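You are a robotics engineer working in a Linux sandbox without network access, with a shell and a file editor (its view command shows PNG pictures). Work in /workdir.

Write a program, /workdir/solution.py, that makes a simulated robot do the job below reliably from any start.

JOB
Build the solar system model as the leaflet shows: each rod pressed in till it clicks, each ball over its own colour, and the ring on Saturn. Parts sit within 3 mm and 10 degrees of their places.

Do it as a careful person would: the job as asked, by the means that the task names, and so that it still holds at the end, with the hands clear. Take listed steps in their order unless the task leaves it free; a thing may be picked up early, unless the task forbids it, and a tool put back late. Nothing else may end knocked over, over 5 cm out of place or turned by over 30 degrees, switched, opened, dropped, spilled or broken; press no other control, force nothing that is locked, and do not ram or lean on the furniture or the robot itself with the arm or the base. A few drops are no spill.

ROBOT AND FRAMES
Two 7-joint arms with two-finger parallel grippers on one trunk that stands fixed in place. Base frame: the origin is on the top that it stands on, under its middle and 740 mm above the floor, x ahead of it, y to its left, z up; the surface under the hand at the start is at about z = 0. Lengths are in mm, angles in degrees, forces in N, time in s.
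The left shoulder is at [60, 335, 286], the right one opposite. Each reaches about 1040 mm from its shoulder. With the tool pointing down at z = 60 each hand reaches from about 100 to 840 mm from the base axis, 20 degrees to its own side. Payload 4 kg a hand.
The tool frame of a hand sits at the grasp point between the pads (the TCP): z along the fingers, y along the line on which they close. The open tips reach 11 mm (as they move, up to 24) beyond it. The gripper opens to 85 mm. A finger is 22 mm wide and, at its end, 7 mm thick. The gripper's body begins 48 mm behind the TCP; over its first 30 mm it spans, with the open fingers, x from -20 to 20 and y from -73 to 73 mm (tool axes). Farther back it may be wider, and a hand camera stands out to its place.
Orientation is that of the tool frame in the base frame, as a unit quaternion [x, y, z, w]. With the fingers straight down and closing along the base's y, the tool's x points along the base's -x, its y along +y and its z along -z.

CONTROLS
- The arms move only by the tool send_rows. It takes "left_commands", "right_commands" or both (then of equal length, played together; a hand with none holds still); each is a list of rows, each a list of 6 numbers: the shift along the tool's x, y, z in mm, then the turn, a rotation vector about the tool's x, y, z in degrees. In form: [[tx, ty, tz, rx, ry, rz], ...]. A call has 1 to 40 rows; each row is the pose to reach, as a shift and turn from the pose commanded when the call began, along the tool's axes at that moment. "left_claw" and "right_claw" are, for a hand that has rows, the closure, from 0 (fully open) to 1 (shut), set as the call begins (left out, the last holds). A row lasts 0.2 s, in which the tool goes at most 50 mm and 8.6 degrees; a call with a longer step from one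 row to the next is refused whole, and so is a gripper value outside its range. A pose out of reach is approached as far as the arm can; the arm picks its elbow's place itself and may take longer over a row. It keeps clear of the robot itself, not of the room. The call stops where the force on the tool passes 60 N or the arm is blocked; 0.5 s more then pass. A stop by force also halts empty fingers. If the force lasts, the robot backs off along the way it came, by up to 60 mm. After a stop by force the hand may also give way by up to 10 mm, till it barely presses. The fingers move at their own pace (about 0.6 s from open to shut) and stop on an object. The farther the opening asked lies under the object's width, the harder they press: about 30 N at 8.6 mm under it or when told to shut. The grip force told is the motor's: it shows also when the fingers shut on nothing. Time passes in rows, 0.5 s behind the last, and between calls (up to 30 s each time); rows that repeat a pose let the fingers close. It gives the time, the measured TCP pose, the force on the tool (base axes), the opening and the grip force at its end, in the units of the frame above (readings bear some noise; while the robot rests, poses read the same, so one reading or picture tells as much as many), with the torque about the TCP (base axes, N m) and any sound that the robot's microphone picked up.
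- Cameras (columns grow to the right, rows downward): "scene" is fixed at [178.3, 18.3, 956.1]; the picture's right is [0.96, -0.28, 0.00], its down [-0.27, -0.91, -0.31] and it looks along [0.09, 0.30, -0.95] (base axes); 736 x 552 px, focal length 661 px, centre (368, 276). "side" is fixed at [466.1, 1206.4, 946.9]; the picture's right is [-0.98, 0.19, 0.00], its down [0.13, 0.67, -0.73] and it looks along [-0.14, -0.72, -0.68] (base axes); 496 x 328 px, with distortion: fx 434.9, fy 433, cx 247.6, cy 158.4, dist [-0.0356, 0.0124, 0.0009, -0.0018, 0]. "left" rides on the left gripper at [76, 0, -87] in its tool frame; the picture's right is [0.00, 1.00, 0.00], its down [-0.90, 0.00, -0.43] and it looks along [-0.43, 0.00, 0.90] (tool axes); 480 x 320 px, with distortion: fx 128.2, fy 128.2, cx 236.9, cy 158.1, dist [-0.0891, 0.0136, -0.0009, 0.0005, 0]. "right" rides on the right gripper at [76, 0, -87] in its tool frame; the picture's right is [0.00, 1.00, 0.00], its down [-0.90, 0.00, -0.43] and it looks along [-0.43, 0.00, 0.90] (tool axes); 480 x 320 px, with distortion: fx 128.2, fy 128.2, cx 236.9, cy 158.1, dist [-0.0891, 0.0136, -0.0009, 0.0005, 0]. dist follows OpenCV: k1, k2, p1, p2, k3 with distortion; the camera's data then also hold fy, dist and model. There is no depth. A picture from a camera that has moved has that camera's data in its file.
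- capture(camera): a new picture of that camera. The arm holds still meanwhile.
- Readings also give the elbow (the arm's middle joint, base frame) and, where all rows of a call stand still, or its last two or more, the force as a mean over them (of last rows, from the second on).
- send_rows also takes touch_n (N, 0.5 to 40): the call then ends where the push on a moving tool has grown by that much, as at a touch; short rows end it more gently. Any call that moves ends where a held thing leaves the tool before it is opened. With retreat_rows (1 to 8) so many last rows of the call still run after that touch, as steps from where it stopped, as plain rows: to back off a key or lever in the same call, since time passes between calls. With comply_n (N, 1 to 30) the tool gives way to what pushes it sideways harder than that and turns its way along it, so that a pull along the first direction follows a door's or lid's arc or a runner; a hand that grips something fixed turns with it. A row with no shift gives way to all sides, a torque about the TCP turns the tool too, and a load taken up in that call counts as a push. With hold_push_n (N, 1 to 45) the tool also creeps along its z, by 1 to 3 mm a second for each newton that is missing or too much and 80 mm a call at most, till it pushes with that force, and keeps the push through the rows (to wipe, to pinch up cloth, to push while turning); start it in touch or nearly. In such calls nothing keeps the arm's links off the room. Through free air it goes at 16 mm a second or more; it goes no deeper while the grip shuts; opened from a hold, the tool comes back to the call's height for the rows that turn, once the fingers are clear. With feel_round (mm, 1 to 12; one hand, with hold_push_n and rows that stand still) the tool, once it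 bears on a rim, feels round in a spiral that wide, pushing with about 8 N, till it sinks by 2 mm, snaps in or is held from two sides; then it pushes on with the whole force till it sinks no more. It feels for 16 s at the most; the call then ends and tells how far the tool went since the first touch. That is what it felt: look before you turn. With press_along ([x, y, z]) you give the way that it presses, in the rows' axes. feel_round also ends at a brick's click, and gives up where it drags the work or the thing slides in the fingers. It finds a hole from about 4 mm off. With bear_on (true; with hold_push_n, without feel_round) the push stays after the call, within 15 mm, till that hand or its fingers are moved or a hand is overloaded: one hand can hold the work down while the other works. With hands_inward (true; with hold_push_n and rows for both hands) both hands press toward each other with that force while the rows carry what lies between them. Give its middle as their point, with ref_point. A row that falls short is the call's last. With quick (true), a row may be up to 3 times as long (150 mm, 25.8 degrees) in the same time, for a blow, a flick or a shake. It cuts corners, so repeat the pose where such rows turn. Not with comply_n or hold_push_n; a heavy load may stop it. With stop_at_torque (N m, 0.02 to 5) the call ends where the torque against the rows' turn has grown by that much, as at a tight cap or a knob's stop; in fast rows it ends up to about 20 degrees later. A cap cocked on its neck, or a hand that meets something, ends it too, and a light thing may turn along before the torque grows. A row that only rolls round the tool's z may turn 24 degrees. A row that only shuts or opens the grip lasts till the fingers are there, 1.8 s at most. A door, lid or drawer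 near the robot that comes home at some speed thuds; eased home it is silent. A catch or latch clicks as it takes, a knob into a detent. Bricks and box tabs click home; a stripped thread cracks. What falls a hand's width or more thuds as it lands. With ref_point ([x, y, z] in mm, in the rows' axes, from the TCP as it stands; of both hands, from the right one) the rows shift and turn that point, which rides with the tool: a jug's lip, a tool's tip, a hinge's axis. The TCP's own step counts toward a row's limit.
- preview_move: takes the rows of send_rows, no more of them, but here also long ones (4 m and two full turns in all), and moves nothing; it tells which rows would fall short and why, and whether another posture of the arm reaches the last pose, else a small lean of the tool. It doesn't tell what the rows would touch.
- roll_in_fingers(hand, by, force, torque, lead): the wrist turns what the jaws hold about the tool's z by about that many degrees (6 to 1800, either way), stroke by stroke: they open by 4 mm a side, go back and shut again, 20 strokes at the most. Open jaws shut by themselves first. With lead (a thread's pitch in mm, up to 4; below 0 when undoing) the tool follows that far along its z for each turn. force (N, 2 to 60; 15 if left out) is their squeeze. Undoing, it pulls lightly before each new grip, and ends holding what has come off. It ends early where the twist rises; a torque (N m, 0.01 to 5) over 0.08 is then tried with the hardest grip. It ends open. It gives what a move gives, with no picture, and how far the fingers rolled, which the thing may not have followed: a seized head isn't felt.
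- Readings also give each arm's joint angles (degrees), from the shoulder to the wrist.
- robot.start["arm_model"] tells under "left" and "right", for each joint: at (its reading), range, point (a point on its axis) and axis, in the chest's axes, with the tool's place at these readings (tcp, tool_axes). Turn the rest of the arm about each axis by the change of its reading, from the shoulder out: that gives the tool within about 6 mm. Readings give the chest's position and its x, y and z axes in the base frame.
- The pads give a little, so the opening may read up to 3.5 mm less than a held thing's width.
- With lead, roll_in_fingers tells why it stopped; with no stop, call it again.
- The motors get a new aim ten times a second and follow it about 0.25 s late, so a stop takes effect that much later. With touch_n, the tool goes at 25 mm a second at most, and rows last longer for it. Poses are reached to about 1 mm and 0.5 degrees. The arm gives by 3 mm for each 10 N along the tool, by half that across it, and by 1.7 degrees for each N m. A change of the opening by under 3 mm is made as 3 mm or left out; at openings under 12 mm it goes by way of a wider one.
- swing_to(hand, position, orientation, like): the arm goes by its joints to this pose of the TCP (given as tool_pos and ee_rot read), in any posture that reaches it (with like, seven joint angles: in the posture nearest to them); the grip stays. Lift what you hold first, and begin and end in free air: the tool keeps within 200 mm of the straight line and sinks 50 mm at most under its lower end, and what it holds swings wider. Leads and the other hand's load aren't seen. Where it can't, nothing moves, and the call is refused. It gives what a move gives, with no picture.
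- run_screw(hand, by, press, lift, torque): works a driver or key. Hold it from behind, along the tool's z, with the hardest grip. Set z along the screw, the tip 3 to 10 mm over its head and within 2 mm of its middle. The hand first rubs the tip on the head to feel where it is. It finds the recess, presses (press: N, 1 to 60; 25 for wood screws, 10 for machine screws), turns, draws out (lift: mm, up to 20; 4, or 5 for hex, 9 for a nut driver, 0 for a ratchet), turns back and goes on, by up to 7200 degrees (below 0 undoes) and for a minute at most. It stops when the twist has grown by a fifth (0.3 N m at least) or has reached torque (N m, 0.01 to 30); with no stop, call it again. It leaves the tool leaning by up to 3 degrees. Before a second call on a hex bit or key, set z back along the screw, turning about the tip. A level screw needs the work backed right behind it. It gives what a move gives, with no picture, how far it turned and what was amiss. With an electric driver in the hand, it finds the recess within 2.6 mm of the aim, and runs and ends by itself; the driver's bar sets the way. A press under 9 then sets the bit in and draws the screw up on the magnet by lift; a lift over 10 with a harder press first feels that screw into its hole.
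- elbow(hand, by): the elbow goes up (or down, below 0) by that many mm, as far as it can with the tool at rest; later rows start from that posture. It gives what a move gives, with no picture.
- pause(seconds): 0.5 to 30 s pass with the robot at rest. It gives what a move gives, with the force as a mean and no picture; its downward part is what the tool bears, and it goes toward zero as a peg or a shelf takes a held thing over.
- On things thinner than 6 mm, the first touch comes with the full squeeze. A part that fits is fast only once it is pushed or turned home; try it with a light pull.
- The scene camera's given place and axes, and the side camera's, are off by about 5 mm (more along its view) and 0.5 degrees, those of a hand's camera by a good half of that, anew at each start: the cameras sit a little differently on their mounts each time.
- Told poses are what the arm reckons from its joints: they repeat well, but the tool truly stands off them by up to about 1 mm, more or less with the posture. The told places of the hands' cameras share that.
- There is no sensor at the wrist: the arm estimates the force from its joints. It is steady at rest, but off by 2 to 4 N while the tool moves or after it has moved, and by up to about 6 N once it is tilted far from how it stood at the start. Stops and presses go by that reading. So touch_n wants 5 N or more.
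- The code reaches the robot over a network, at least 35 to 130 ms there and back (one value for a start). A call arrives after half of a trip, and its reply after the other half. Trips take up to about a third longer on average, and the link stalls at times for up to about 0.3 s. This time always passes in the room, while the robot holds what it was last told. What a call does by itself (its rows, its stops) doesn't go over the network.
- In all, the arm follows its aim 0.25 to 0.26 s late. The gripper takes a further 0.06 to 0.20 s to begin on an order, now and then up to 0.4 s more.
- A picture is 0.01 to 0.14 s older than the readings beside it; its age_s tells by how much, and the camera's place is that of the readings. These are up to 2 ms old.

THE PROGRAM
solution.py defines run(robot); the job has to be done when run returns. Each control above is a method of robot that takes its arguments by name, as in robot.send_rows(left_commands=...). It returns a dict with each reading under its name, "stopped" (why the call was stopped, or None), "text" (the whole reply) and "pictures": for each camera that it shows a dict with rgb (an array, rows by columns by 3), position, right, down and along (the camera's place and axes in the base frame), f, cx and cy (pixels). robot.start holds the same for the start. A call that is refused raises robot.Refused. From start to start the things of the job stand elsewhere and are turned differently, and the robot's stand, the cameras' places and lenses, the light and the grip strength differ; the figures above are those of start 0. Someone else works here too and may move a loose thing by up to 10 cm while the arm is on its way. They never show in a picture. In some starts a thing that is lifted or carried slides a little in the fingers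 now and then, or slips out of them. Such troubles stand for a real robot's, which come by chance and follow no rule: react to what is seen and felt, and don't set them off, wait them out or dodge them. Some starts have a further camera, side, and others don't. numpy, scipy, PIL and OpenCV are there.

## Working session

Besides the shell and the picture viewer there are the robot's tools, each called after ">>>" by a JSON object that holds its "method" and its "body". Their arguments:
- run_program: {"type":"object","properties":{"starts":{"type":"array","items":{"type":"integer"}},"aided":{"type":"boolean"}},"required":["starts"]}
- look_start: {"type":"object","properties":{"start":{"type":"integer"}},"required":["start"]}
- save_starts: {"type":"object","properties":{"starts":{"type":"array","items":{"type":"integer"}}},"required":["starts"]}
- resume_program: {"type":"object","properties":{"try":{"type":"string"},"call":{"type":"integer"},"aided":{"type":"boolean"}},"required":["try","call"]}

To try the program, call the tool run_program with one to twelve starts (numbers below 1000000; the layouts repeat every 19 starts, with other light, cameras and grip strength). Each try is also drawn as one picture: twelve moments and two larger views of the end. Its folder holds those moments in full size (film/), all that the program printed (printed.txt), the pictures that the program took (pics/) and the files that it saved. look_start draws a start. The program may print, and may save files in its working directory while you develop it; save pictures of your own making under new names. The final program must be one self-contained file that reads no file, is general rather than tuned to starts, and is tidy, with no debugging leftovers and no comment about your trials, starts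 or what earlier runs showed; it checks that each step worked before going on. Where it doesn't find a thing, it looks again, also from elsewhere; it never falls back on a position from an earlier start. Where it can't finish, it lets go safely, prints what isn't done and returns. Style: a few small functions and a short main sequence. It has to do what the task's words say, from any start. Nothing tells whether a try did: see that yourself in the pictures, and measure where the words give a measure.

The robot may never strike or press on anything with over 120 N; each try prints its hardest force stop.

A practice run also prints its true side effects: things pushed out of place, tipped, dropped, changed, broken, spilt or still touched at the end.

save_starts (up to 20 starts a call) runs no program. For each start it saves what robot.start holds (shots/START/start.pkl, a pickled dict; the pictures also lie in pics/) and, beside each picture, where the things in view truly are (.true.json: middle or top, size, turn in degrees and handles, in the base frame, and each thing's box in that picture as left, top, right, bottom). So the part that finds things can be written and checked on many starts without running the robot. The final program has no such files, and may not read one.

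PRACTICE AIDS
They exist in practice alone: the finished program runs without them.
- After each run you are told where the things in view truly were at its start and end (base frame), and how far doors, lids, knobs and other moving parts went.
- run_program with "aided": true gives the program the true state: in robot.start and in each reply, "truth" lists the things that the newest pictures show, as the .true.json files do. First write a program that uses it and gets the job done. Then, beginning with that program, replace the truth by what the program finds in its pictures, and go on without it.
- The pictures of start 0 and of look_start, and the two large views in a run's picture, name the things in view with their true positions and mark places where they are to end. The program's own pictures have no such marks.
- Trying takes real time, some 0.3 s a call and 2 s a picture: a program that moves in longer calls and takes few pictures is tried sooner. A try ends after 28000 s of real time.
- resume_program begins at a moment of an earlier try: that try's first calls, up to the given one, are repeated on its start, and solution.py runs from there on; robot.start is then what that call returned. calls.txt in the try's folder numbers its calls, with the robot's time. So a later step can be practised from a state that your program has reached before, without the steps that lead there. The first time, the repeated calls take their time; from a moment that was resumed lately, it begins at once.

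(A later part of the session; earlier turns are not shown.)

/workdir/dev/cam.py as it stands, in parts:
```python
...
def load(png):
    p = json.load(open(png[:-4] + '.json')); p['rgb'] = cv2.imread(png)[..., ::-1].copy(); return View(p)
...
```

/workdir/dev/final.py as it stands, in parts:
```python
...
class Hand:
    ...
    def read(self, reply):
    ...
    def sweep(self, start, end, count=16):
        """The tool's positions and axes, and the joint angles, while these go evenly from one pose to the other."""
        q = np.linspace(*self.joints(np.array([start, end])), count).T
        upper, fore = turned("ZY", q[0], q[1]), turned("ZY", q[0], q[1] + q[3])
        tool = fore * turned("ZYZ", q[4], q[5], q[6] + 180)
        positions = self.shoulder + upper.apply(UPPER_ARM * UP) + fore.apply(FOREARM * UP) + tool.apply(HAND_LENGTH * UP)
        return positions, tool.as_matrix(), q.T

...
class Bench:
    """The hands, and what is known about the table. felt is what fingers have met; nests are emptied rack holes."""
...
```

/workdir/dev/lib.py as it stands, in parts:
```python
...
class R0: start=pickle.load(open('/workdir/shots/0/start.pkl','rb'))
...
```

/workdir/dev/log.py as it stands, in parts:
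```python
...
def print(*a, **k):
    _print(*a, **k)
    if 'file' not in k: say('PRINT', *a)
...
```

```bash
cd /workdir; awk 'NR>300' runs/023_start10/trace.txt | grep -v "disc \[\|fit \|seat \|press \|search " | cut -c1-170 | awk '{k=$3 $4 $5 $6 $7 $8 $9; if (k!=p) print; p=k}' | head -150
```

```text
[1811 3422]    turn left [397.8 281.7  49.4  73.8   4. ] 4.0
[1817 3438]    took left [397.8 281.7  79.4  73.8   4. ] open 8.0 hold [18.2  0.  22.4] -88.4
[1824 3453]    put [534.2 351.1  70.7  30.    4. ] [551.4 360.7   4.6] [-0.86, -0.5, -0.04]
[1842 3489]    turn left [577.3 375.5  27.6  30.2 -38. ] 51.0
[1851 3508]    turn left [536.6 351.3  26.4  29.9   4. ] 4.0
[1858 3522]    took left [536.6 351.3  56.4  29.9   4. ] open 8.0 hold [17.8  0.  24. ] -85.4
[1865 3534]    put [537.4 347.1  71.7  45.    4. ] [551.5 361.    4. ] [-0.7, -0.71, 0.01]
[1884 3571]    turn left [536.1 345.8  26.4  44.8   4. ] 4.0
[1894 3591]    turn left [535.9 345.4  26.4  44.9   4. ] 4.0
[1899 3599]    took left [535.9 345.4  56.4  44.9   4. ] open 8.0 hold [18.3  0.  23.5] -85.7
[1906 3611]    put [537.1 346.8  71.3  45.    4. ] [551.2 361.    4. ] [-0.7, -0.71, 0.01]
[1925 3648]    turn left [537.  346.9  26.2  45.1   4. ] 4.0
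[1935 3667]    turn left [537.3 346.9  26.4  45.1   4. ] 4.0
[1940 3676]    took left [537.3 346.9  56.4  45.1   4. ] open 8.0 hold [18.1 -0.  23.5] -85.6
[1947 3688]    put [537.3 347.   71.5  45.    4. ] [551.4 360.6   4.3] [-0.71, -0.71, 0.01]
[1966 3724]    turn left [537.3 346.9  26.5  45.    4. ] 4.0
[1976 3744]    turn left [537.6 346.8  26.4  44.9   4. ] 4.0
[1981 3752]    took left [537.6 346.8  56.4  44.9   4. ] open 8.0 hold [17.6  0.  24.2] -85.5
[1988 3764]    put [537.6 347.3  72.   45.    4. ] [551.8 360.4   4.1] [-0.71, -0.71, 0.01]
[2007 3801]    turn left [538.3 347.2  26.3  44.6   4. ] 4.0
[2017 3821]    turn left [538.2 346.7  26.5  44.5   4. ] 4.0
[2022 3830]    took left [538.2 346.7  56.5  44.5   4. ] open 8.0 hold [18.3 -0.  24. ] -85.3
[2029 3843]    put [533.9 350.9  71.4  30.    4. ] [551.1 361.1   3.7] [-0.86, -0.5, 0.01]
[2029 3843] PRINT black rod of jupiter: it does not stay upright
[2032 3849] == black rod of jupiter
[2050 3888]    turn left [534.9 351.6  26.9  29.8   4. ] 4.0
[2059 3906]    turn left [534.3 351.1  26.2  30.    4. ] 4.0
[2064 3914]    took left [534.3 351.1  56.2  30.    4. ] open 8.0 hold [18.3  0.  23.1] -86.0
[2071 3926]    put [537.1 346.8  71.1  45.    4. ] [551.3 361.    4.3] [-0.71, -0.71, 0.0]
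[2090 3963]    turn left [538.2 348.3  26.2  44.9   4. ] 4.0
[2100 3983]    turn left [537.6 347.5  26.4  44.9   4. ] 4.0
[2105 3991]    took left [537.6 347.5  56.4  44.9   4. ] open 8.0 hold [18.1 -0.  23.9] -85.3
[2112 4004]    put [534.1 351.   71.6  30.    4. ] [551.3 360.8   4. ] [-0.87, -0.5, 0.01]
[2131 4041]    turn left [534.2 351.1  26.6  29.7   4. ] 4.0
[2140 4059]    turn left [534.1 350.9  26.4  29.8   4. ] 4.0
[2145 4067]    took left [534.1 350.9  56.4  29.8   4. ] open 8.0 hold [18.4 -0.  24.4] -85.5
[2152 4079]    put [533.8 350.8  71.4  30.    4. ] [551.1 360.7   3.3] [-0.87, -0.5, 0.01]
[2171 4117]    turn left [536.5 352.6  26.8  29.2  -2. ] -2.0
[2179 4134]    turn left [534.6 351.   26.4  29.5   4. ] 4.0
[2184 4143]    took left [534.6 351.   56.4  29.5   4. ] open 8.0 hold [18.1  0.  22.5] -85.6
[2191 4155]    put [537.3 347.   70.8  45.    4. ] [551.1 360.9   4.6] [-0.71, -0.71, 0.01]
[2210 4192]    turn left [537.1 347.1  26.2  44.7   4. ] 4.0
[2220 4211]    turn left [537.1 347.2  26.4  44.6   4. ] 4.0
[2225 4220]    took left [537.1 347.2  56.4  44.6   4. ] open 8.0 hold [17.9  0.  24. ] -85.4
[2232 4231]    put [537.4 347.1  71.   45.    4. ] [551.5 361.    3.3] [-0.71, -0.7, 0.01]
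[2251 4268]    turn left [537.4 347.4  26.4  44.7   4. ] 4.0
[2261 4288]    turn left [537.8 347.4  26.3  44.7   4. ] 4.0
[2266 4296]    took left [537.8 347.4  56.3  44.7   4. ] open 8.0 hold [18.  0. 24.] -85.6
[2273 4308]    put [537.3 347.   71.4  45.    4. ] [551.1 361.3   3.8] [-0.7, -0.71, 0.0]
[2273 4308] PRINT black rod of jupiter: it does not stay upright
[2276 4315] == black rod of jupiter
[2294 4353]    turn left [538.1 348.6  26.2  44.9   4. ] 4.0
[2304 4373]    turn left [537.5 347.7  26.3  44.9   4. ] 4.0
[2309 4382]    took left [537.5 347.7  56.3  44.9   4. ] open 8.0 hold [17.9 -0.  23.8] -85.7
[2316 4394]    put [537.4 347.1  71.8  45.    4. ] [551.  361.1   4.3] [-0.71, -0.71, 0.01]
[2335 4431]    turn left [537.1 347.9  26.4  44.7   4. ] 4.0
[2345 4450]    turn left [537.5 347.5  26.5  44.5   4. ] 4.0
[2350 4458]    took left [537.5 347.5  56.5  44.5   4. ] open 8.0 hold [17.9  0.  24. ] -85.3
[2357 4470]    put [537.4 347.1  71.5  45.    4. ] [551.5 360.9   3.8] [-0.71, -0.71, 0.01]
[2376 4507]    turn left [537.3 347.1  26.5  44.7   4. ] 4.0
[2386 4526]    turn left [537.7 347.1  26.4  44.6   4. ] 4.0
[2391 4535]    took left [537.7 347.1  56.4  44.6   4. ] open 8.0 hold [17.6  0.  23.4] -85.2
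[2398 4546]    put [537.6 347.3  71.   45.    4. ] [551.  360.9   4. ] [-0.71, -0.71, 0.01]
[2417 4583]    turn left [537.  347.4  25.9  45.    4. ] 4.0
[2427 4603]    turn left [537.4 347.3  26.4  45.    4. ] 4.0
[2432 4612]    took left [537.4 347.3  56.4  45.    4. ] open 8.0 hold [18.2 -0.  23.8] -85.5
[2439 4624]    put [537.2 346.9  71.4  45.    4. ] [551.1 361.    3.9] [-0.71, -0.71, 0.01]
[2458 4661]    turn left [538.5 348.5  26.7  44.8   4. ] 4.0
[2467 4680]    turn left [537.9 347.2  26.4  44.7   4. ] 4.0
[2472 4688]    took left [537.9 347.2  56.4  44.7   4. ] open 8.0 hold [18.1  0.  24.1] -85.5
[2479 4700]    put [534.1 351.   71.7  30.    4. ] [551.4 360.6   3.9] [-0.87, -0.5, 0.01]
[2498 4738]    turn left [535.1 351.6  26.5  29.8   4. ] 4.0
[2507 4755]    turn left [534.4 351.1  26.3  29.9   4. ] 4.0
[2512 4764]    took left [534.4 351.1  56.3  29.9   4. ] open 8.0 hold [18.1 -0.  23.5] -85.8
[2519 4776]    put [537.3 347.   71.6  45.    4. ] [551.  360.4   4.4] [-0.71, -0.71, 0.0]
[2519 4776] PRINT black rod of jupiter: it does not stay upright
[2522 4782] == black rod of jupiter
[2540 4820]    turn left [538.1 347.6  26.4  44.7   4. ] 4.0
[2550 4840]    turn left [537.4 346.7  26.5  44.6   4. ] 4.0
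[2555 4849]    took left [537.4 346.7  56.5  44.6   4. ] open 8.0 hold [17.8 -0.  24.3] -85.2
[2562 4862]    put [534.3 351.1  71.4  30.    4. ] [551.4 360.8   3.3] [-0.87, -0.5, 0.02]
[2581 4899]    turn left [534.2 351.1  26.1  29.8   4. ] 4.0
[2590 4917]    turn left [534.5 351.2  26.3  29.7   4. ] 4.0
[2595 4925]    took left [534.5 351.2  56.3  29.7   4. ] open 8.0 hold [18.1 -0.  23.7] -85.8
[2602 4937]    put [537.3 347.   71.6  45.    4. ] [551.1 361.3   4.2] [-0.7, -0.71, 0.0]
[2621 4974]    turn left [538.1 348.8  26.4  44.8   4. ] 4.0
[2630 4993]    turn left [537.  347.3  26.4  44.9   4. ] 4.0
[2635 5001]    took left [537.  347.3  56.4  44.9   4. ] open 8.0 hold [17.4  0.  24. ] -85.3
[2642 5013]    put [537.7 347.4  71.9  45.    4. ] [551.2 360.8   4.2] [-0.71, -0.71, 0.01]
[2661 5049]    turn left [538.3 348.1  26.4  44.9   4. ] 4.0
[2671 5068]    turn left [537.5 347.1  26.4  44.7   4. ] 4.0
[2675 5076]    took left [537.5 347.1  56.4  44.9   4. ] open 8.0 hold [18.3 -0.  23.7] -85.5
[2682 5088]    put [537.1 346.8  71.3  45.    4. ] [551.4 360.9   3.9] [-0.71, -0.7, 0.01]
[2701 5124]    turn left [537.  346.8  26.5  44.6   4. ] 4.0
[2711 5144]    turn left [537.4 347.   26.4  44.5   4. ] 4.0
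[2716 5152]    took left [537.4 347.   56.4  44.5   4. ] open 8.0 hold [18.  -0.  24.5] -85.5
[2723 5165]    put [534.2 351.   71.6  30.    4. ] [551.1 360.6   3.4] [-0.86, -0.5, 0.01]
[2742 5202]    turn left [534.  350.8  26.4  30.    4. ] 4.0
[2751 5220]    turn left [534.1 350.7  26.3  30.    4. ] 4.0
[2756 5228]    took left [534.1 350.7  56.3  30.    4. ] open 8.0 hold [17.7 -0.  24.1] -85.8
[2763 5240]    put [537.5 347.2  71.9  45.    4. ] [551.4 360.8   4. ] [-0.71, -0.7, 0.01]
[2763 5240] PRINT black rod of jupiter: it does not stay upright
[2766 5247] == black rod of jupiter
[2784 5284]    turn left [537.4 347.3  26.3  44.8   4. ] 4.0
[2794 5304]    turn left [537.7 347.2  26.3  44.7   4. ] 4.0
[2799 5313]    took left [537.7 347.2  56.3  44.7   4. ] open 8.0 hold [18.1 -0.  23.7] -85.8
[2806 5324]    put [537.2 346.9  71.2  45.    4. ] [550.7 360.6   3.9] [-0.71, -0.7, 0.0]
[2825 5360]    turn left [536.6 347.   26.4  44.6   4. ] 4.0
[2835 5380]    turn left [536.8 347.   26.4  44.7   4. ] 4.0
[2840 5389]    took left [536.8 347.   56.4  44.7   4. ] open 8.0 hold [18.4 -0.  23.4] -85.6
[2847 5400]    put [537.1 346.8  71.4  45.    4. ] [550.8 360.3   4.4] [-0.71, -0.71, 0.01]
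[2866 5437]    turn left [536.7 346.8  26.2  45.    4. ] 4.0
[2876 5456]    turn left [536.8 347.2  26.4  44.8   4. ] 4.0
[2881 5464]    took left [536.8 347.2  56.4  44.8   4. ] open 8.0 hold [18.4  0.  23. ] -85.6
[2888 5475]    put [537.1 346.8  71.5  45.    4. ] [551.2 361.2   4.9] [-0.71, -0.71, 0.01]
[2907 5512]    turn left [537.2 347.5  26.3  44.8   4. ] 4.0
[2917 5532]    turn left [537.4 347.3  26.4  44.7   4. ] 4.0
[2922 5540]    took left [537.4 347.3  56.4  44.7   4. ] open 8.0 hold [17.7  0.  23.6] -85.6
[2929 5552]    put [537.5 347.2  71.3  45.    4. ] [551.4 360.7   4. ] [-0.71, -0.71, 0.0]
[2948 5588]    turn left [537.5 347.2  26.4  45.    4. ] 4.0
[2958 5608]    turn left [537.6 347.2  26.4  44.9   4. ] 4.0
[2963 5616]    took left [537.6 347.2  56.4  44.9   4. ] open 8.0 hold [18.4 -0.  23.7] -85.5
[2970 5628]    put [533.9 350.9  71.4  30.    4. ] [551.2 360.8   3.9] [-0.86, -0.51, 0.01]
[2989 5666]    turn left [534.3 351.4  26.3  29.8   4. ] 4.0
[2998 5684]    turn left [534.2 350.7  26.4  29.9   4. ] 4.0
[3003 5692]    took left [534.2 350.7  56.4  29.9   4. ] open 8.0 hold [18.1 -0.  24.2] -85.8
[3010 5706]    put [537.3 346.9  71.7  45.    4. ] [551.4 360.6   3.8] [-0.7, -0.71, 0.0]
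[3010 5706] PRINT black rod of jupiter: it does not stay upright
[3013 5713] == black rod of jupiter
[3031 5752]    turn left [537.5 347.4  26.2  44.9   4. ] 4.0
[3041 5771]    turn left [537.7 346.9  26.4  44.8   4. ] 4.0
[3046 5779]    took left [537.7 346.9  56.4  44.8   4. ] open 8.0 hold [18.1 -0.  24.7] -85.3
[3053 5792]    put [534.1 351.   71.6  30.    4. ] [551.5 361.3   3.3] [-0.86, -0.5, 0.01]
[3072 5828]    turn left [534.9 351.6  26.1  30.2   4. ] 4.0
[3081 5845]    turn left [534.7 351.3  26.4  30.1   4. ] 4.0
[3086 5854]    took left [534.7 351.3  56.4  30.1   4. ] open 8.0 hold [18.5 -0.  23.6] -85.5
[3093 5865]    put [533.8 350.8  71.   30.    4. ] [551.5 360.6   3.7] [-0.86, -0.5, 0.01]
[3112 5902]    turn left [535.3 351.6  26.6  29.8   4. ] 4.0
[3121 5919]    turn left [534.4 350.7  26.4  29.8   4. ] 4.0
[3126 5928]    took left [534.4 350.7  56.4  29.8   4. ] open 8.0 hold [17.3 -0.  24.7] -85.5
[3133 5940]    put [537.8 347.5  71.6  45.    4. ] [551.3 360.6   3.2] [-0.71, -0.71, 0.01]
[3152 5976]    turn left [537.7 347.   26.2  45.    4. ] 4.0
[3162 5995]    turn left [537.6 347.3  26.4  44.7   4. ] 4.0
[3167 6003]    took left [537.6 347.3  56.4  44.7   4. ] open 8.0 hold [18.1 -0.  24. ] -85.6
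[3174 6015]    put [537.3 347.   71.8  45.    4. ] [551.5 360.1   4.1] [-0.71, -0.7, 0.01]
[3193 6051]    turn left [537.4 346.7  26.5  44.6   4. ] 4.0
[3203 6070]    turn left [537.8 346.7  26.4  44.4   4. ] 4.0
[3208 6078]    took left [537.8 346.7  56.4  44.4   4. ] open 8.0 hold [17.6  0.  23.7] -85.3
[3215 6090]    put [537.6 347.3  71.5  45.    4. ] [551.3 360.4   4.1] [-0.71, -0.71, 0.01]
[3234 6126]    turn left [537.1 346.5  26.6  44.8   4. ] 4.0
```

```bash
cd /workdir; awk -F'[][ ]' '$2>4300' runs/023_start10/trace.txt | grep -v "disc \[\|seat \|press \|turn left.* 4.0$\|took left.* 4\. \]\|put .* 4\. \]" | cut -c1-200 | grep -v "fit .*\(55[01]\)\.[0-9] 36" | awk '{k=$3 $4 $5 $6 $7 $8 $9; if (k!=p) print; p=k}' | awk -F'[][ ]' '$2>4600' | head -120
```

```text
[4602 8706]    took left [561.7 434.9  52.1 345.    8. ] open 57.3 hold [-0.3  0.   6.3] 7.8
[4605 8710]    ! heard: thud
[4605 8710] DROP ring [486.3 415.9 142. ]
[4605 8710] PRINT ring: practice drop
[4608 8716] == ring
[4610 8716]    search 0.91 [501.  420.    2.5] [0.0, 0.0, 1.0] (array([ 2. , -1. ,  0.5]), 0)
[4627 8753]    fit 5v score 0.79 sup 0.91 [502.7 419.7   2.1]  moved [ 0.2  0.7 -0.4] true (array([ 0.3, -0.7,  0.9]), 0)
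[4638 8769]    fit 3v score 0.81 sup 0.98 [502.2 419.6   1.7]  moved [ 0.6 -0.6 -0.8] true (array([ 0.8, -0.6,  1.3]), 0)
[4645 8780]    took left [502.2 419.6  50.7 337.5   0. ] open 57.3 hold [-0.2  0.  19.7] -0.1
[4649 8785]    fit 1v score 0.81 sup 0.88 [409.9 396.7 165.3]  moved [ 0.4  0.  -1.6] true (array([0.1, 0.3, 2.7]), 0)
[4651 8792]    hops (-0.2,-0.2)-1.4
[4654 8795]    fit 1v score 0.81 sup 0.90 [410.6 396.8 109.6]  moved [ 0.8 -0.   0.6] true (array([-0.6,  0.2, -1.6]), 0)
[4657 8798]    like neptune ball 0.89
[4657 8798]    like mars ball 0.89
[4657 8798]    like earth ball 0.79
[4657 8798]    like venus ball 0.87
[4657 8798]    like mercury ball 0.78
[4657 8798]    like saturn ball 0.57
[4657 8798]    like sun ball 0.90
[4657 8798]    like ring 0.84
[4657 8798] review ['white rod of uranus', 'black rod of jupiter', 'uranus ball', 'jupiter ball']
[4657 8798] == white rod of uranus
[4674 8836]    fit 5v score 0.68 sup 0.83 [591.5 560.7  28.5]  moved [-0.5 -0.1 -0.5] true None
[4684 8852]    fit 3v score 0.49 sup 0.79 [591.4 559.7  29.1]  moved [0.9 0.  0.1] true None
[4690 8861]    took left [591.9 559.9  79.8  22.5  -7. ] open 8.0 hold [ 2.   0.  20.9] -7.1
[4693 8866]    disc None
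[4701 8884]    hops (-0.2,-0.4)0.3
[4725 8916]    took left [270.4 393.1  91.6  97.5 -38. ] open 8.0 hold [ 9.7 -0.  22.3] -37.7
[4725 8916] PRINT white rod of uranus: there is no room to set it down
[4732 8933]    put [591.  566.9  97.3  90.  -37.7] [591.  561.3  28.7] [0.0, 0.0, 1.0]
[4734 8937] == white rod of uranus
[4752 8975]    fit 5v score 0.71 sup 0.91 [589.6 560.8  28.7]  moved [-0.4  0.5 -0.3] true None
[4762 8992]    fit 3v score 0.47 sup 0.81 [589.7 560.4  29.1]  moved [1.1 0.6 0.1] true None
[4768 9002]    took left [590.2 560.6  79.8  22.5  -7. ] open 8.0 hold [ 2.   0.  20.3] -7.1
[4771 9006]    disc None
[4779 9023]    hops (-0.1,-0.2)-0.0
[4802 9054]    took left [270.4 393.1  91.6  97.5 -38. ] open 8.0 hold [10.1 -0.  22. ] -38.0
[4802 9054] PRINT white rod of uranus: there is no room to set it down
[4809 9071]    put [591.  566.6  97.2  90.  -38. ] [591.  561.   28.7] [0.0, 0.0, 1.0]
[4811 9075] == white rod of uranus
[4829 9113]    fit 5v score 0.66 sup 0.73 [590.6 561.9  28.2]  moved [ 0.6  0.4 -0.8] true None
[4839 9129]    fit 3v score 0.49 sup 0.84 [590.3 560.8  29.2]  moved [ 0.7 -0.1  0.2] true None
[4845 9139]    took left [590.8 561.   79.9  22.5  -7. ] open 8.0 hold [ 2.1  0.  20.6] -6.9
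[4848 9144]    disc None
[4856 9160]    hops (-0.0,-0.4)0.3
[4879 9192]    took left [270.4 393.1  91.6  97.5 -38. ] open 8.0 hold [ 9.5 -0.  21.7] -37.9
[4879 9192] PRINT white rod of uranus: there is no room to set it down
[4886 9208]    put [591.  566.9  97.   90.  -37.9] [590.9 561.2  29. ] [0.0, 0.0, 1.0]
[4888 9213] == white rod of uranus
[4906 9251]    fit 5v score 0.62 sup 0.72 [590.4 561.7  28.6]  moved [ 0.5 -0.  -0.4] true None
[4916 9266]    fit 3v score 0.50 sup 0.82 [590.2 560.8  28.9]  moved [ 0.8  0.2 -0.1] true None
[4922 9276]    took left [590.7 561.   79.6  22.5  -7. ] open 8.0 hold [ 2.4 -0.  20.5] -7.0
[4925 9281]    disc None
[4933 9298]    hops (-0.3,-0.4)-0.3
[4957 9330]    took left [270.4 393.1  91.6  97.5 -38. ] open 8.0 hold [10.2  0.  21.5] -37.9
[4957 9330] PRINT white rod of uranus: there is no room to set it down
[4964 9347]    put [591.  566.2  97.3  90.  -37.9] [591.1 561.   29.1] [0.0, 0.0, 1.0]
[4966 9352] == white rod of uranus
[4984 9390]    fit 5v score 0.64 sup 0.90 [590.8 560.8  28.3]  moved [-0.8  0.8 -0.7] true None
[4994 9406]    fit 3v score 0.49 sup 0.81 [590.  560.4  29.1]  moved [0.3 0.6 0.1] true None
[5000 9416]    took left [590.5 560.6  79.8  22.5  -7. ] open 8.0 hold [ 1.8  0.  20.5] -6.9
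[5003 9421]    disc None
[5011 9437]    hops (-0.2,0.0)0.3
[5034 9469]    took left [270.4 393.1  91.6  97.5 -38. ] open 8.0 hold [10.1  0.  22. ] -38.0
[5034 9469] PRINT white rod of uranus: there is no room to set it down
[5041 9485]    put [591.  566.6  97.7  90.  -38. ] [591.5 561.3  29.1] [0.0, 0.0, 1.0]
[5043 9490] == white rod of uranus
[5061 9528]    fit 5v score 0.65 sup 0.80 [590.8 561.5  28.3]  moved [ 0.3 -0.4 -0.7] true None
[5071 9546]    fit 3v score 0.47 sup 0.81 [591.  561.   29.1]  moved [-0.3  0.5  0.1] true None
[5077 9555]    took left [591.5 561.2  79.8  22.5  -7. ] open 8.0 hold [ 2.2 -0.  20.7] -7.2
[5080 9560]    disc None
[5088 9578]    hops (0.0,0.0)0.2
[5112 9612]    took left [270.4 393.1  91.6  97.5 -38. ] open 8.0 hold [10.3 -0.  22.2] -38.0
[5112 9612] PRINT white rod of uranus: there is no room to set it down
[5119 9629]    put [591.  566.5  97.5  90.  -38. ] [591.  561.1  28.7] [0.0, 0.0, 1.0]
[5121 9633] == white rod of uranus
[5139 9672]    fit 5v score 0.65 sup 0.80 [590.4 561.2  28.9]  moved [ 0.4 -0.4 -0.1] true None
[5149 9688]    fit 3v score 0.48 sup 0.81 [589.9 560.7  29.4]  moved [0.6 0.5 0.4] true None
[5155 9698]    took left [590.4 560.9  80.1  22.5  -7. ] open 8.0 hold [ 1.7  0.  21.1] -7.1
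[5158 9703]    disc None
[5166 9719]    hops (-0.5,-0.1)0.4
[5190 9751]    took left [270.4 393.1  91.6  97.5 -38. ] open 8.0 hold [ 9.4 -0.  22.3] -37.9
[5190 9751] PRINT white rod of uranus: there is no room to set it down
[5197 9768]    put [591.  567.3  97.4  90.  -37.9] [591.3 561.6  29. ] [0.0, 0.0, 1.0]
[5199 9772] == white rod of uranus
[5217 9811]    fit 5v score 0.65 sup 0.77 [590.5 562.2  28.9]  moved [ 0.2  0.2 -0.1] true None
[5227 9827]    fit 3v score 0.49 sup 0.90 [590.3 561.7  29.2]  moved [0.9 0.5 0.2] true None
[5233 9836]    took left [590.8 561.9  79.9  22.5  -7. ] open 8.0 hold [ 1.5  0.  20.8] -7.1
[5236 9841]    disc None
[5244 9858]    hops (-0.4,0.1)0.1
[5268 9890]    took left [270.4 393.1  91.6  97.5 -38. ] open 8.0 hold [10.5 -0.  22.2] -38.1
[5268 9890] PRINT white rod of uranus: there is no room to set it down
[5275 9907]    put [591.  566.4  97.8  90.  -38. ] [591.2 560.9  28.8] [0.0, 0.0, 1.0]
[5277 9911] == white rod of uranus
[5295 9950]    fit 5v score 0.64 sup 0.92 [590.6 561.2  28.8]  moved [ 0.4 -0.2 -0.2] true None
[5305 9966]    fit 3v score 0.47 sup 0.81 [590.3 560.9  29.1]  moved [0.8 0.7 0.1] true None
[5311 9975]    took left [590.8 561.1  79.8  22.5  -7. ] open 8.0 hold [ 1.4  0.  20.4] -7.1
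[5314 9980]    disc None
[5322 9997]    hops (0.0,0.1)0.3
[5346 10029]    took left [270.4 393.1  91.6  97.5 -38. ] open 8.0 hold [ 9.9 -0.  22. ] -37.9
[5346 10029] PRINT white rod of uranus: there is no room to set it down
[5353 10046]    put [591.  566.8  97.4  90.  -37.9] [590.7 561.5  29. ] [0.0, 0.0, 1.0]
[5355 10050] == white rod of uranus
[5373 10088]    fit 5v score 0.68 sup 0.91 [590.1 562.   29.2]  moved [ 0.4 -0.1  0.2] true None
[5383 10103]    fit 3v score 0.49 sup 0.81 [589.7 561.5  29. ]  moved [0.6 0.5 0. ] true None
[5389 10113]    took left [590.2 561.7  79.7  22.5  -7. ] open 8.0 hold [ 1.7  0.  20.6] -7.0
[5392 10118]    disc None
[5400 10134]    hops (-0.3,0.1)0.2
[5423 10166]    took left [270.4 393.1  91.6  97.5 -38. ] open 8.0 hold [ 9.8 -0.  22.2] -37.9
[5423 10166] PRINT white rod of uranus: there is no room to set it down
[5430 10183]    put [591.  566.9  97.7  90.  -37.9] [591.5 561.3  29.2] [0.0, 0.0, 1.0]
[5432 10187] == black rod of jupiter
[5450 10224]    fit 5v score 0.90 sup 0.89 [552.  361.6   5.2] [0.87, 0.49, -0.02] moved [0.6 1.6 1.2] true None
[5450 10224]    turn left [568.4 370.9  25.5  29.6  -2. ] -2.0
[5458 10240]    turn left [568.  370.3  25.7  29.7  -2. ] -2.0
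[5463 10248]    took left [568.  370.3  55.7  29.7  -2. ] open 8.0 hold [-18.4   0.   21.6] 88.8
[5468 10260]    put [595.9 499.5  73.6  75.   -2. ] [591.6 480.7   7.7] [0.26, 0.97, -0.01]
[5486 10303]    fit 5v score 0.75 sup 0.93 [592.  482.6  11.8] [0.26, 0.95, -0.17] moved [-0.1  0.9 -2.2] true None
[5486 10303]    turn left [585.6 459.2  30.8 254.6 -32. ] 48.0
[5495 10317]    fit 3v score 0.82 sup 0.89 [591.1 480.4  12.2] [0.26, 0.95, -0.15] moved [ 0.1  1.8 -1.8] true None
```

```bash
cd /workdir; awk -F'[][ ]' '$2>5490' runs/023_start10/trace.txt | cut -c1-200 | uniq -f2 | head -50; grep -n -A12 "venus ball" runs/023_start10/trace.txt | cut -c1-200 | head -50
```

```text
[5495 10317]    fit 3v score 0.82 sup 0.89 [591.1 480.4  12.2] [0.26, 0.95, -0.15] moved [ 0.1  1.8 -1.8] true None
[5495 10317]    turn left [584.8 457.1  30.4 254.8 -32. ] 49.0
[5500 10326]    took left [584.8 457.1  60.4 254.8 -32. ] open 8.0 hold [-10.8   0.   28. ] 49.6
[5504 10341]    disc [-0.5  0.6  0.3 -0. ]
[5504 10341]    seat [390.2 229.9  86.4  82.5  49.6]
[5506 10347]    hops (0.4,-0.6)2.3
[5515 10363]    ! heard: snap
[5516 10364]    press [52.5  0. ] 14.3/1 74.9/0 1.0/2 0.7/7 0.5/11 -0.6/16 12.3/-0
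[5516 10364] == jupiter ball
[5527 10384]    fit 3v score 0.77 sup 0.99 [115.3  37.6  34. ]  moved [ 0.1  0.1 -0.2] true (array([-0.3, -0.6,  1. ]), 0)
[5533 10394]    took right [116.6  37.6  72.2 180.   30. ] open 45.1 hold [-3.1 -0.   7.6] 29.9
[5536 10400]    ! heard: thud
[5536 10400] DROP jupiter ball [309.1 182.  148.2]
[5536 10400] PRINT jupiter ball: practice drop
[5539 10407] == jupiter ball
[5540 10407]    disc [ 0.9 -0.2 -1.4  0.7]
[5541 10407]    search 0.87 [282.  174.   22.2] [0.0, 0.0, 1.0] (array([-2. , -1. ,  0.8]), 25)
[5549 10428]    via right [246.7 174.   70.7 180.  -36. ] [264.6  84.  130.  180.  -36. ] [306.4 174.  137.    0.  -24. ]
[5556 10445]    fit 5v score 0.81 sup 0.94 [280.5 173.1  23.1]  moved [0.5 0.1 0.9] true (array([-0.5, -0.1, -0.1]), 25)
[5556 10445]    hole 5v dark 0.11 tilt 78 [-0.87, -0.44, 0.2] believed [0.0, 0.0, 1.0] true (array([-0.5, -0.1, -0.1]), 25)
[5566 10463]    fit 3v score 0.81 sup 0.94 [280.4 172.9  23. ]  moved [0.9 0.8 0.8] true (array([-0.4,  0.1,  0. ]), 25)
[5572 10473]    took right [280.2 172.6  60.7  67.5  10. ] open 45.1 hold [-1.1 -0.   7.3] 10.0
[5575 10477]    fit 1v score 0.81 sup 0.88 [392.3 244.8 173.2]  moved [ 0.2  0.5 -0.2] true (array([-0.3,  0.2, -0.2]), 26)
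[5575 10477]    disc [ 0.4 -0.6 -0.4  0.1]
[5575 10477]    seat [392.3 243.  121.4  60.   10. ]
[5617 10527]    hops (-0.2,0.4)20.1 (0.7,-1.9)20.2 (-2.5,-0.9)20.3 (2.1,0.8)20.3 (-1.8,2.1)20.2 (1.2,3.9)20.2 (-1.4,-3.0)20.1 (3.8,-0.9)20.3 (0.1,1.1)20.0 (-3.5,1.8)20.0 (3.4,-2.6)20.3 (1.6,-3.5)20.1 
[5624 10544]    put [265.7 119.7  73.2 195.  -38. ] [270.8 120.9  23.1] [-0.72, -0.19, 0.67]
[5624 10544] PRINT jupiter ball: it does not go in
[5627 10551] == jupiter ball
[5646 10596]    fit 5v score 0.76 sup 0.94 [266.5 127.6  22.6] [-0.72, -0.19, 0.67] moved [ 0.2  0.2 -0.4] true (array([-0.5,  0.4,  0.4]), 61)
[5646 10596]    hole 5v dark 0.47 tilt 64 [-0.78, -0.44, 0.44] believed [-0.72, -0.19, 0.67] true (array([-0.5,  0.4,  0.4]), 61)
[5646 10596]    turn left [262.8 125.5  29.  210.  -38. ] 26.0
[5659 10624]    fit 3v score 0.71 sup 0.97 [266.2 128.3  22.9] [-0.78, -0.44, 0.44] moved [ 0.6  0.2 -0.1] true (array([-0.2, -0.3,  0.1]), 61)
[5659 10624]    turn left [262.4 126.2  29.3 210.  -38. ] 26.0
[5665 10634]    took left [262.4 126.2  59.3 210.  -38. ] open 44.8 hold [0.8 0.  7.6] 25.6
[5669 10645]    fit 1v score 0.71 sup 0.88 [392.4 243.4 172.8]  moved [ 0.  -0.4 -0.1] true (array([ 0.6, -0.4,  0.2]), 2)
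[5669 10645]    disc [-0.4  0.2 -0.2 -0.2]
[5669 10645]    seat [389.5 240.9 120.5  52.5  25.6]
[5671 10653]    hops (0.3,-0.1)-0.3
[5674 10656]    fit 1v score 0.71 sup 0.98 [392.4 243.8 113.9]  moved [ 0.5  0.2 -0.1] true (array([0.6, 0.2, 0.1]), 0)
[5677 10666] PRINT Not done: white rod of uranus, uranus ball
[5677 10666] PRINT end 9293 s real, cpu 578
713:[4315 8133] == venus ball
714-[4316 8134]    via right [423.5 314.3 170.2  82.5  24.8] [212.7 133.6 190.   82.5  24.8] [ 74.8 175.6  77.3 157.5  30. ]
715-[4324 8149]    fit 3v score 0.69 sup 0.93 [ 10.3 155.7  24.5]  moved [ 0.3 -0.5 -0.1] true (array([0.7, 0.3, 0.5]), 1)
716-[4330 8158]    took right [ 15.2 154.3  69.3 165.   30. ] open 27.5 hold [-3.1 -0.  15.9] 30.0
717-[4330 8158]    via right [ 15.2 154.3  99.3 165.   30. ] [118.6  94.  130.  112.5  30. ] [122.  190.1 131.9 112.5  30. ]
718:[4334 8166] DROP venus ball [148.2 205.2 116.6]
719:[4334 8166] PRINT venus ball: practice drop
720:[4338 8174] == venus ball
721-[4339 8174]    disc [ 0.1  0.2 -1.7  0.4]
722-[4340 8174]    search 0.44 [-66.  135.   12.6] [0.0, 0.0, 1.0] (array([-2. ,  5. ,  0.4]), 154)
723-[4340 8174]    via left [300. 660. 330.  50.   0.] [178.3 518.  130.   50.    0. ] [-105.6  186.6  185.2  307.5   30. ]
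724-[4357 8216]    via left [-91.9 109.1  94.9 225.  -24. ] [-39. 205. 250. 225. -24.] [ -3.2 118.2 275.2 165.   30. ]
725-[4361 8229]    fit 5v score 0.48 sup 0.78 [-68.3 140.   14.5]  moved [-0.3 -0.5  1.8] true (array([ 0.3, -0. , -1.5]), 154)
726-[4361 8229]    hole 5v dark 1.06 tilt 154 [0.05, 0.43, -0.9] believed [0.0, 0.0, 1.0] true (array([ 0.3, -0. , -1.5]), 154)
727-[4361 8229]    turn left [-75.6 147.3  26.8 135.  -38. ] 52.0
728-[4362 8231]    via left [ -3.2 118.2 155.2 165.   30. ] [-44.1 116.4 130.  135.  -38. ] [-139.4  112.1   79.5  135.   -38. ]
729-[4368 8244]    fit 2v score 0.64 sup 0.78 [-68.3 141.2  15.1] [0.05, 0.43, -0.9] moved [-2.   2.2  1.1] true (array([ 0.3, -1.2, -2.1]), 154)
730-[4368 8244]    turn left [-75.2 148.1  26.8 135.  -38. ] 52.0
731-[4374 8254]    took left [-75.2 148.1  56.8 135.  -38. ] open 27.5 hold [-0.6 -0.  15.2] 125.0
732-[4374 8254]    via left [-75.2 148.1 206.8 135.  -38. ] [346.5 428.4 250.  135.  -38. ] [527.2 548.5 102.8 285.   52. ]
733:[4377 8267] PRINT venus ball: the left hand did not get there (it found no way there; nothing moved)
734-[4383 8280]    put [527.6 546.8  94.8 105.  -38. ] [529.7 538.   38.2] [0.25, 0.35, -0.9]
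735:[4385 8285] == venus ball
736-[4404 8322]    fit 5v score 0.62 sup 0.88 [529.8 537.3  36.5] [0.25, 0.35, -0.9] moved [-0.4  0.3 -1.5] true (array([ 0.2, -0.3, -0.5]), 157)
737-[4404 8322]    hole 5v dark 1.08 tilt 160 [0.28, 0.19, -0.94] believed [0.25, 0.35, -0.9] true (array([ 0.2, -0.3, -0.5]), 157)
738-[4404 8322]    turn left [538.9 542.5  51.9  30.  -32. ] 52.0
739-[4412 8336]    fit 3v score 0.65 sup 0.89 [529.9 537.   36.8] [0.28, 0.19, -0.94] moved [-0.4 -0.8 -1.2] true (array([ 0.1,  0. , -0.8]), 157)
740-[4412 8336]    turn left [538.9 542.2  51.8  30.  -32. ] 52.0
741-[4418 8346]    took left [538.9 542.2  81.8  30.  -32. ] open 27.5 hold [-0.8 -0.  18.1] 128.0
742-[4425 8366]    put [456.9 615.4  93.2 150.   52. ] [444.8 622.5  36.4] [-0.85, 0.46, 0.24]
743-[4448 8408]    fit 5v score 0.55 sup 0.84 [444.6 622.8  37. ] [-0.85, 0.46, 0.24] moved [ 0.7 -0.1 -1. ] true (array([ 0.4,  0.2, -0. ]), 74)
744-[4448 8408]    hole 5v dark 0.58 tilt 74 [-0.88, 0.39, 0.27] believed [-0.85, 0.46, 0.24] true (array([ 0.4,  0.2, -0. ]), 74)
745-[4448 8408]    turn left [436.8 626.1  52.3 157.5 -26. ] 48.0
746-[4456 8426]    fit 3v score 0.61 sup 0.82 [444.8 623.1  37. ] [-0.88, 0.39, 0.27] moved [ 1.2 -0.3 -1. ] true (array([ 0.2, -0.1, -0. ]), 74)
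747-[4456 8426]    turn left [437.  626.3  52.2 157.5 -26. ] 48.0
--
804:[4657 8798]    like venus ball 0.87
805-[4657 8798]    like mercury ball 0.78
806-[4657 8798]    like saturn ball 0.57
807-[4657 8798]    like sun ball 0.90
808-[4657 8798]    like ring 0.84
809-[4657 8798] review ['white rod of uranus', 'black rod of jupiter', 'uranus ball', 'jupiter ball']
810-[4657 8798] == white rod of uranus
811-[4674 8836]    fit 5v score 0.68 sup 0.83 [591.5 560.7  28.5]  moved [-0.5 -0.1 -0.5] true None
812-[4684 8852]    fit 3v score 0.49 sup 0.79 [591.4 559.7  29.1]  moved [0.9 0.  0.1] true None
813-[4690 8861]    took left [591.9 559.9  79.8  22.5  -7. ] open 8.0 hold [ 2.   0.  20.9] -7.1
814-[4693 8866]    disc None
815-[4693 8866]    disc None
816-[4696 8871]    disc [ 0.7  0.2 -1.6  0.8]
```

View /workdir/start0/pics/000_scene.png

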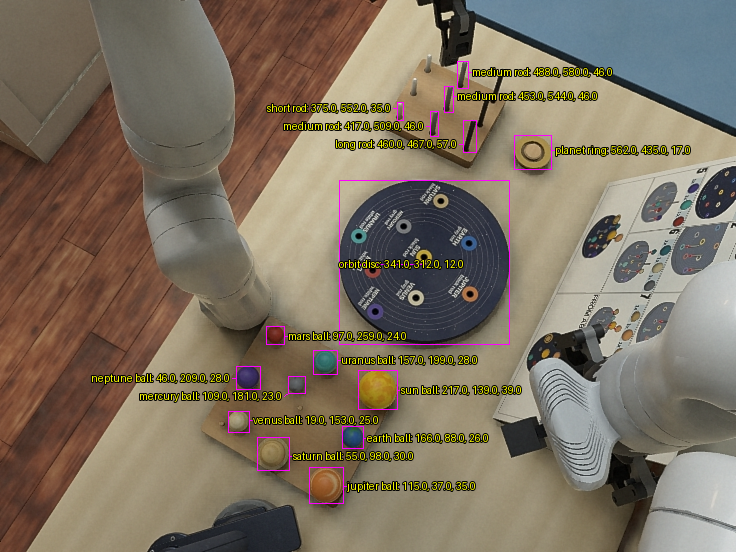

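```bash
cd /workdir; sed -n '340,343p;4373,4379p' runs/023_start10/calls.txt | cut -c1-330; cat > /tmp/a.py <<'E'
exec(open('/workdir/dev/lib.py').read())
b=Bench(R0)
def show(side,a,c):
    h=b.hands[side]; P,A,Q=h.sweep(np.array(a,float),np.array(c,float),9); print(np.c_[P,Q].round(), 'bow',np.linalg.norm(P-np.linspace(a[:3],c[:3],9),axis=1).max())
show('left',[346.5,428.4,250,135,-38],[527.2,548.5,102.8,285,52])
E
python3 /tmp/a.py; grep -c "no way" runs/*/trace.txt; python3 -c "
import pickle;s=pickle.load(open('/workdir/shots/0/start.pkl','rb'));print([(j['range']) for j in s['arm_model']['left']['joints']] if 'joints' in s['arm_model']['left'] else s['arm_model']['left'])"
```

```text
340 739.0 s send_rows
341 740.4 s send_rows
342 741.8 s send_rows
343 743.6 s send_rows
4373 8252.2 s send_rows
4374 8253.5 s send_rows
4375 8256.8 s send_rows
4376 8261.7 s swing_to
4377 8267.4 s swing_to
4378 8271.1 s swing_to
4379 8272.1 s send_rows
[[346. 428. 250.  56.   6.   0. 127. -42.  64. -54.]
 [373. 452. 248.  55.  12.   0. 119. -42.  67. -30.]
 [399. 474. 241.  54.  19.   0. 112. -42.  70.  -5.]
 [425. 494. 229.  53.  26.   0. 105. -42.  72.  19.]
 [449. 511. 212.  52.  33.   0.  98. -42.  75.  43.]
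 [472. 526. 191.  51.  40.   0.  91. -42.  78.  67.]
 [493. 537. 165.  50.  46.   0.  84. -42.  81.  92.]
 [512. 545. 135.  49.  53.   0.  77. -42.  83. 116.]
 [527. 549. 103.  48.  60.   0.  70. -41.  86. 140.]] bow 44.372646351966075
runs/012_start0/trace.txt:0
runs/013_start0/trace.txt:0
runs/015_start1/trace.txt:0
runs/015_start2/trace.txt:0
runs/015_start3/trace.txt:0
runs/015_start4/trace.txt:0
runs/017_start6/trace.txt:0
runs/018_start4/trace.txt:1
runs/018_start7/trace.txt:0
runs/018_start8/trace.txt:0
runs/019_start6/trace.txt:0
runs/020_start9/trace.txt:1
runs/021_start9/trace.txt:0
runs/022_start9/trace.txt:3
runs/023_start10/trace.txt:2
{'at': [-3.02, 12.05, 30.61, 97.72, -6.42, 71.97, -144.93], 'range': [[-175.0, 175.0], [-126.0, 126.0], [-175.0, 175.0], [2.0, 145.0], [-175.0, 175.0], [-117.0, 117.0], [-175.0, 175.0]], 'point': [[60.0, 330.0, -128.3], [59.7, 335.4, 0.0], [103.2, 344.0, 205.8], [150.6, 341.0, 410.8], [316.2, 449.6, 345.7], [398.8, 507.3, 312.9], [398.9, 507.2, 145.4]], 'axis': [[0.0, 0.0, -1.0], [-0.0526, 0.9986, 0.0], [0.2085, 0.011, 0.978], [-0.5426, 0.8332, 0.1063], [0.7783, 0.5463, -0.3095], [-0.5745, 0.8185, 0.0], [0.0, 0.0, -1.0]], 'slides': [False, False, False, False, False, False, False], 'tcp': [398.9, 507.2, 3.4], 'tool_axes': [[-1.0, 0.0, 0.0], [0.0, 1.0, 0.0], [0.0, 0.0, -1.0]]}
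```

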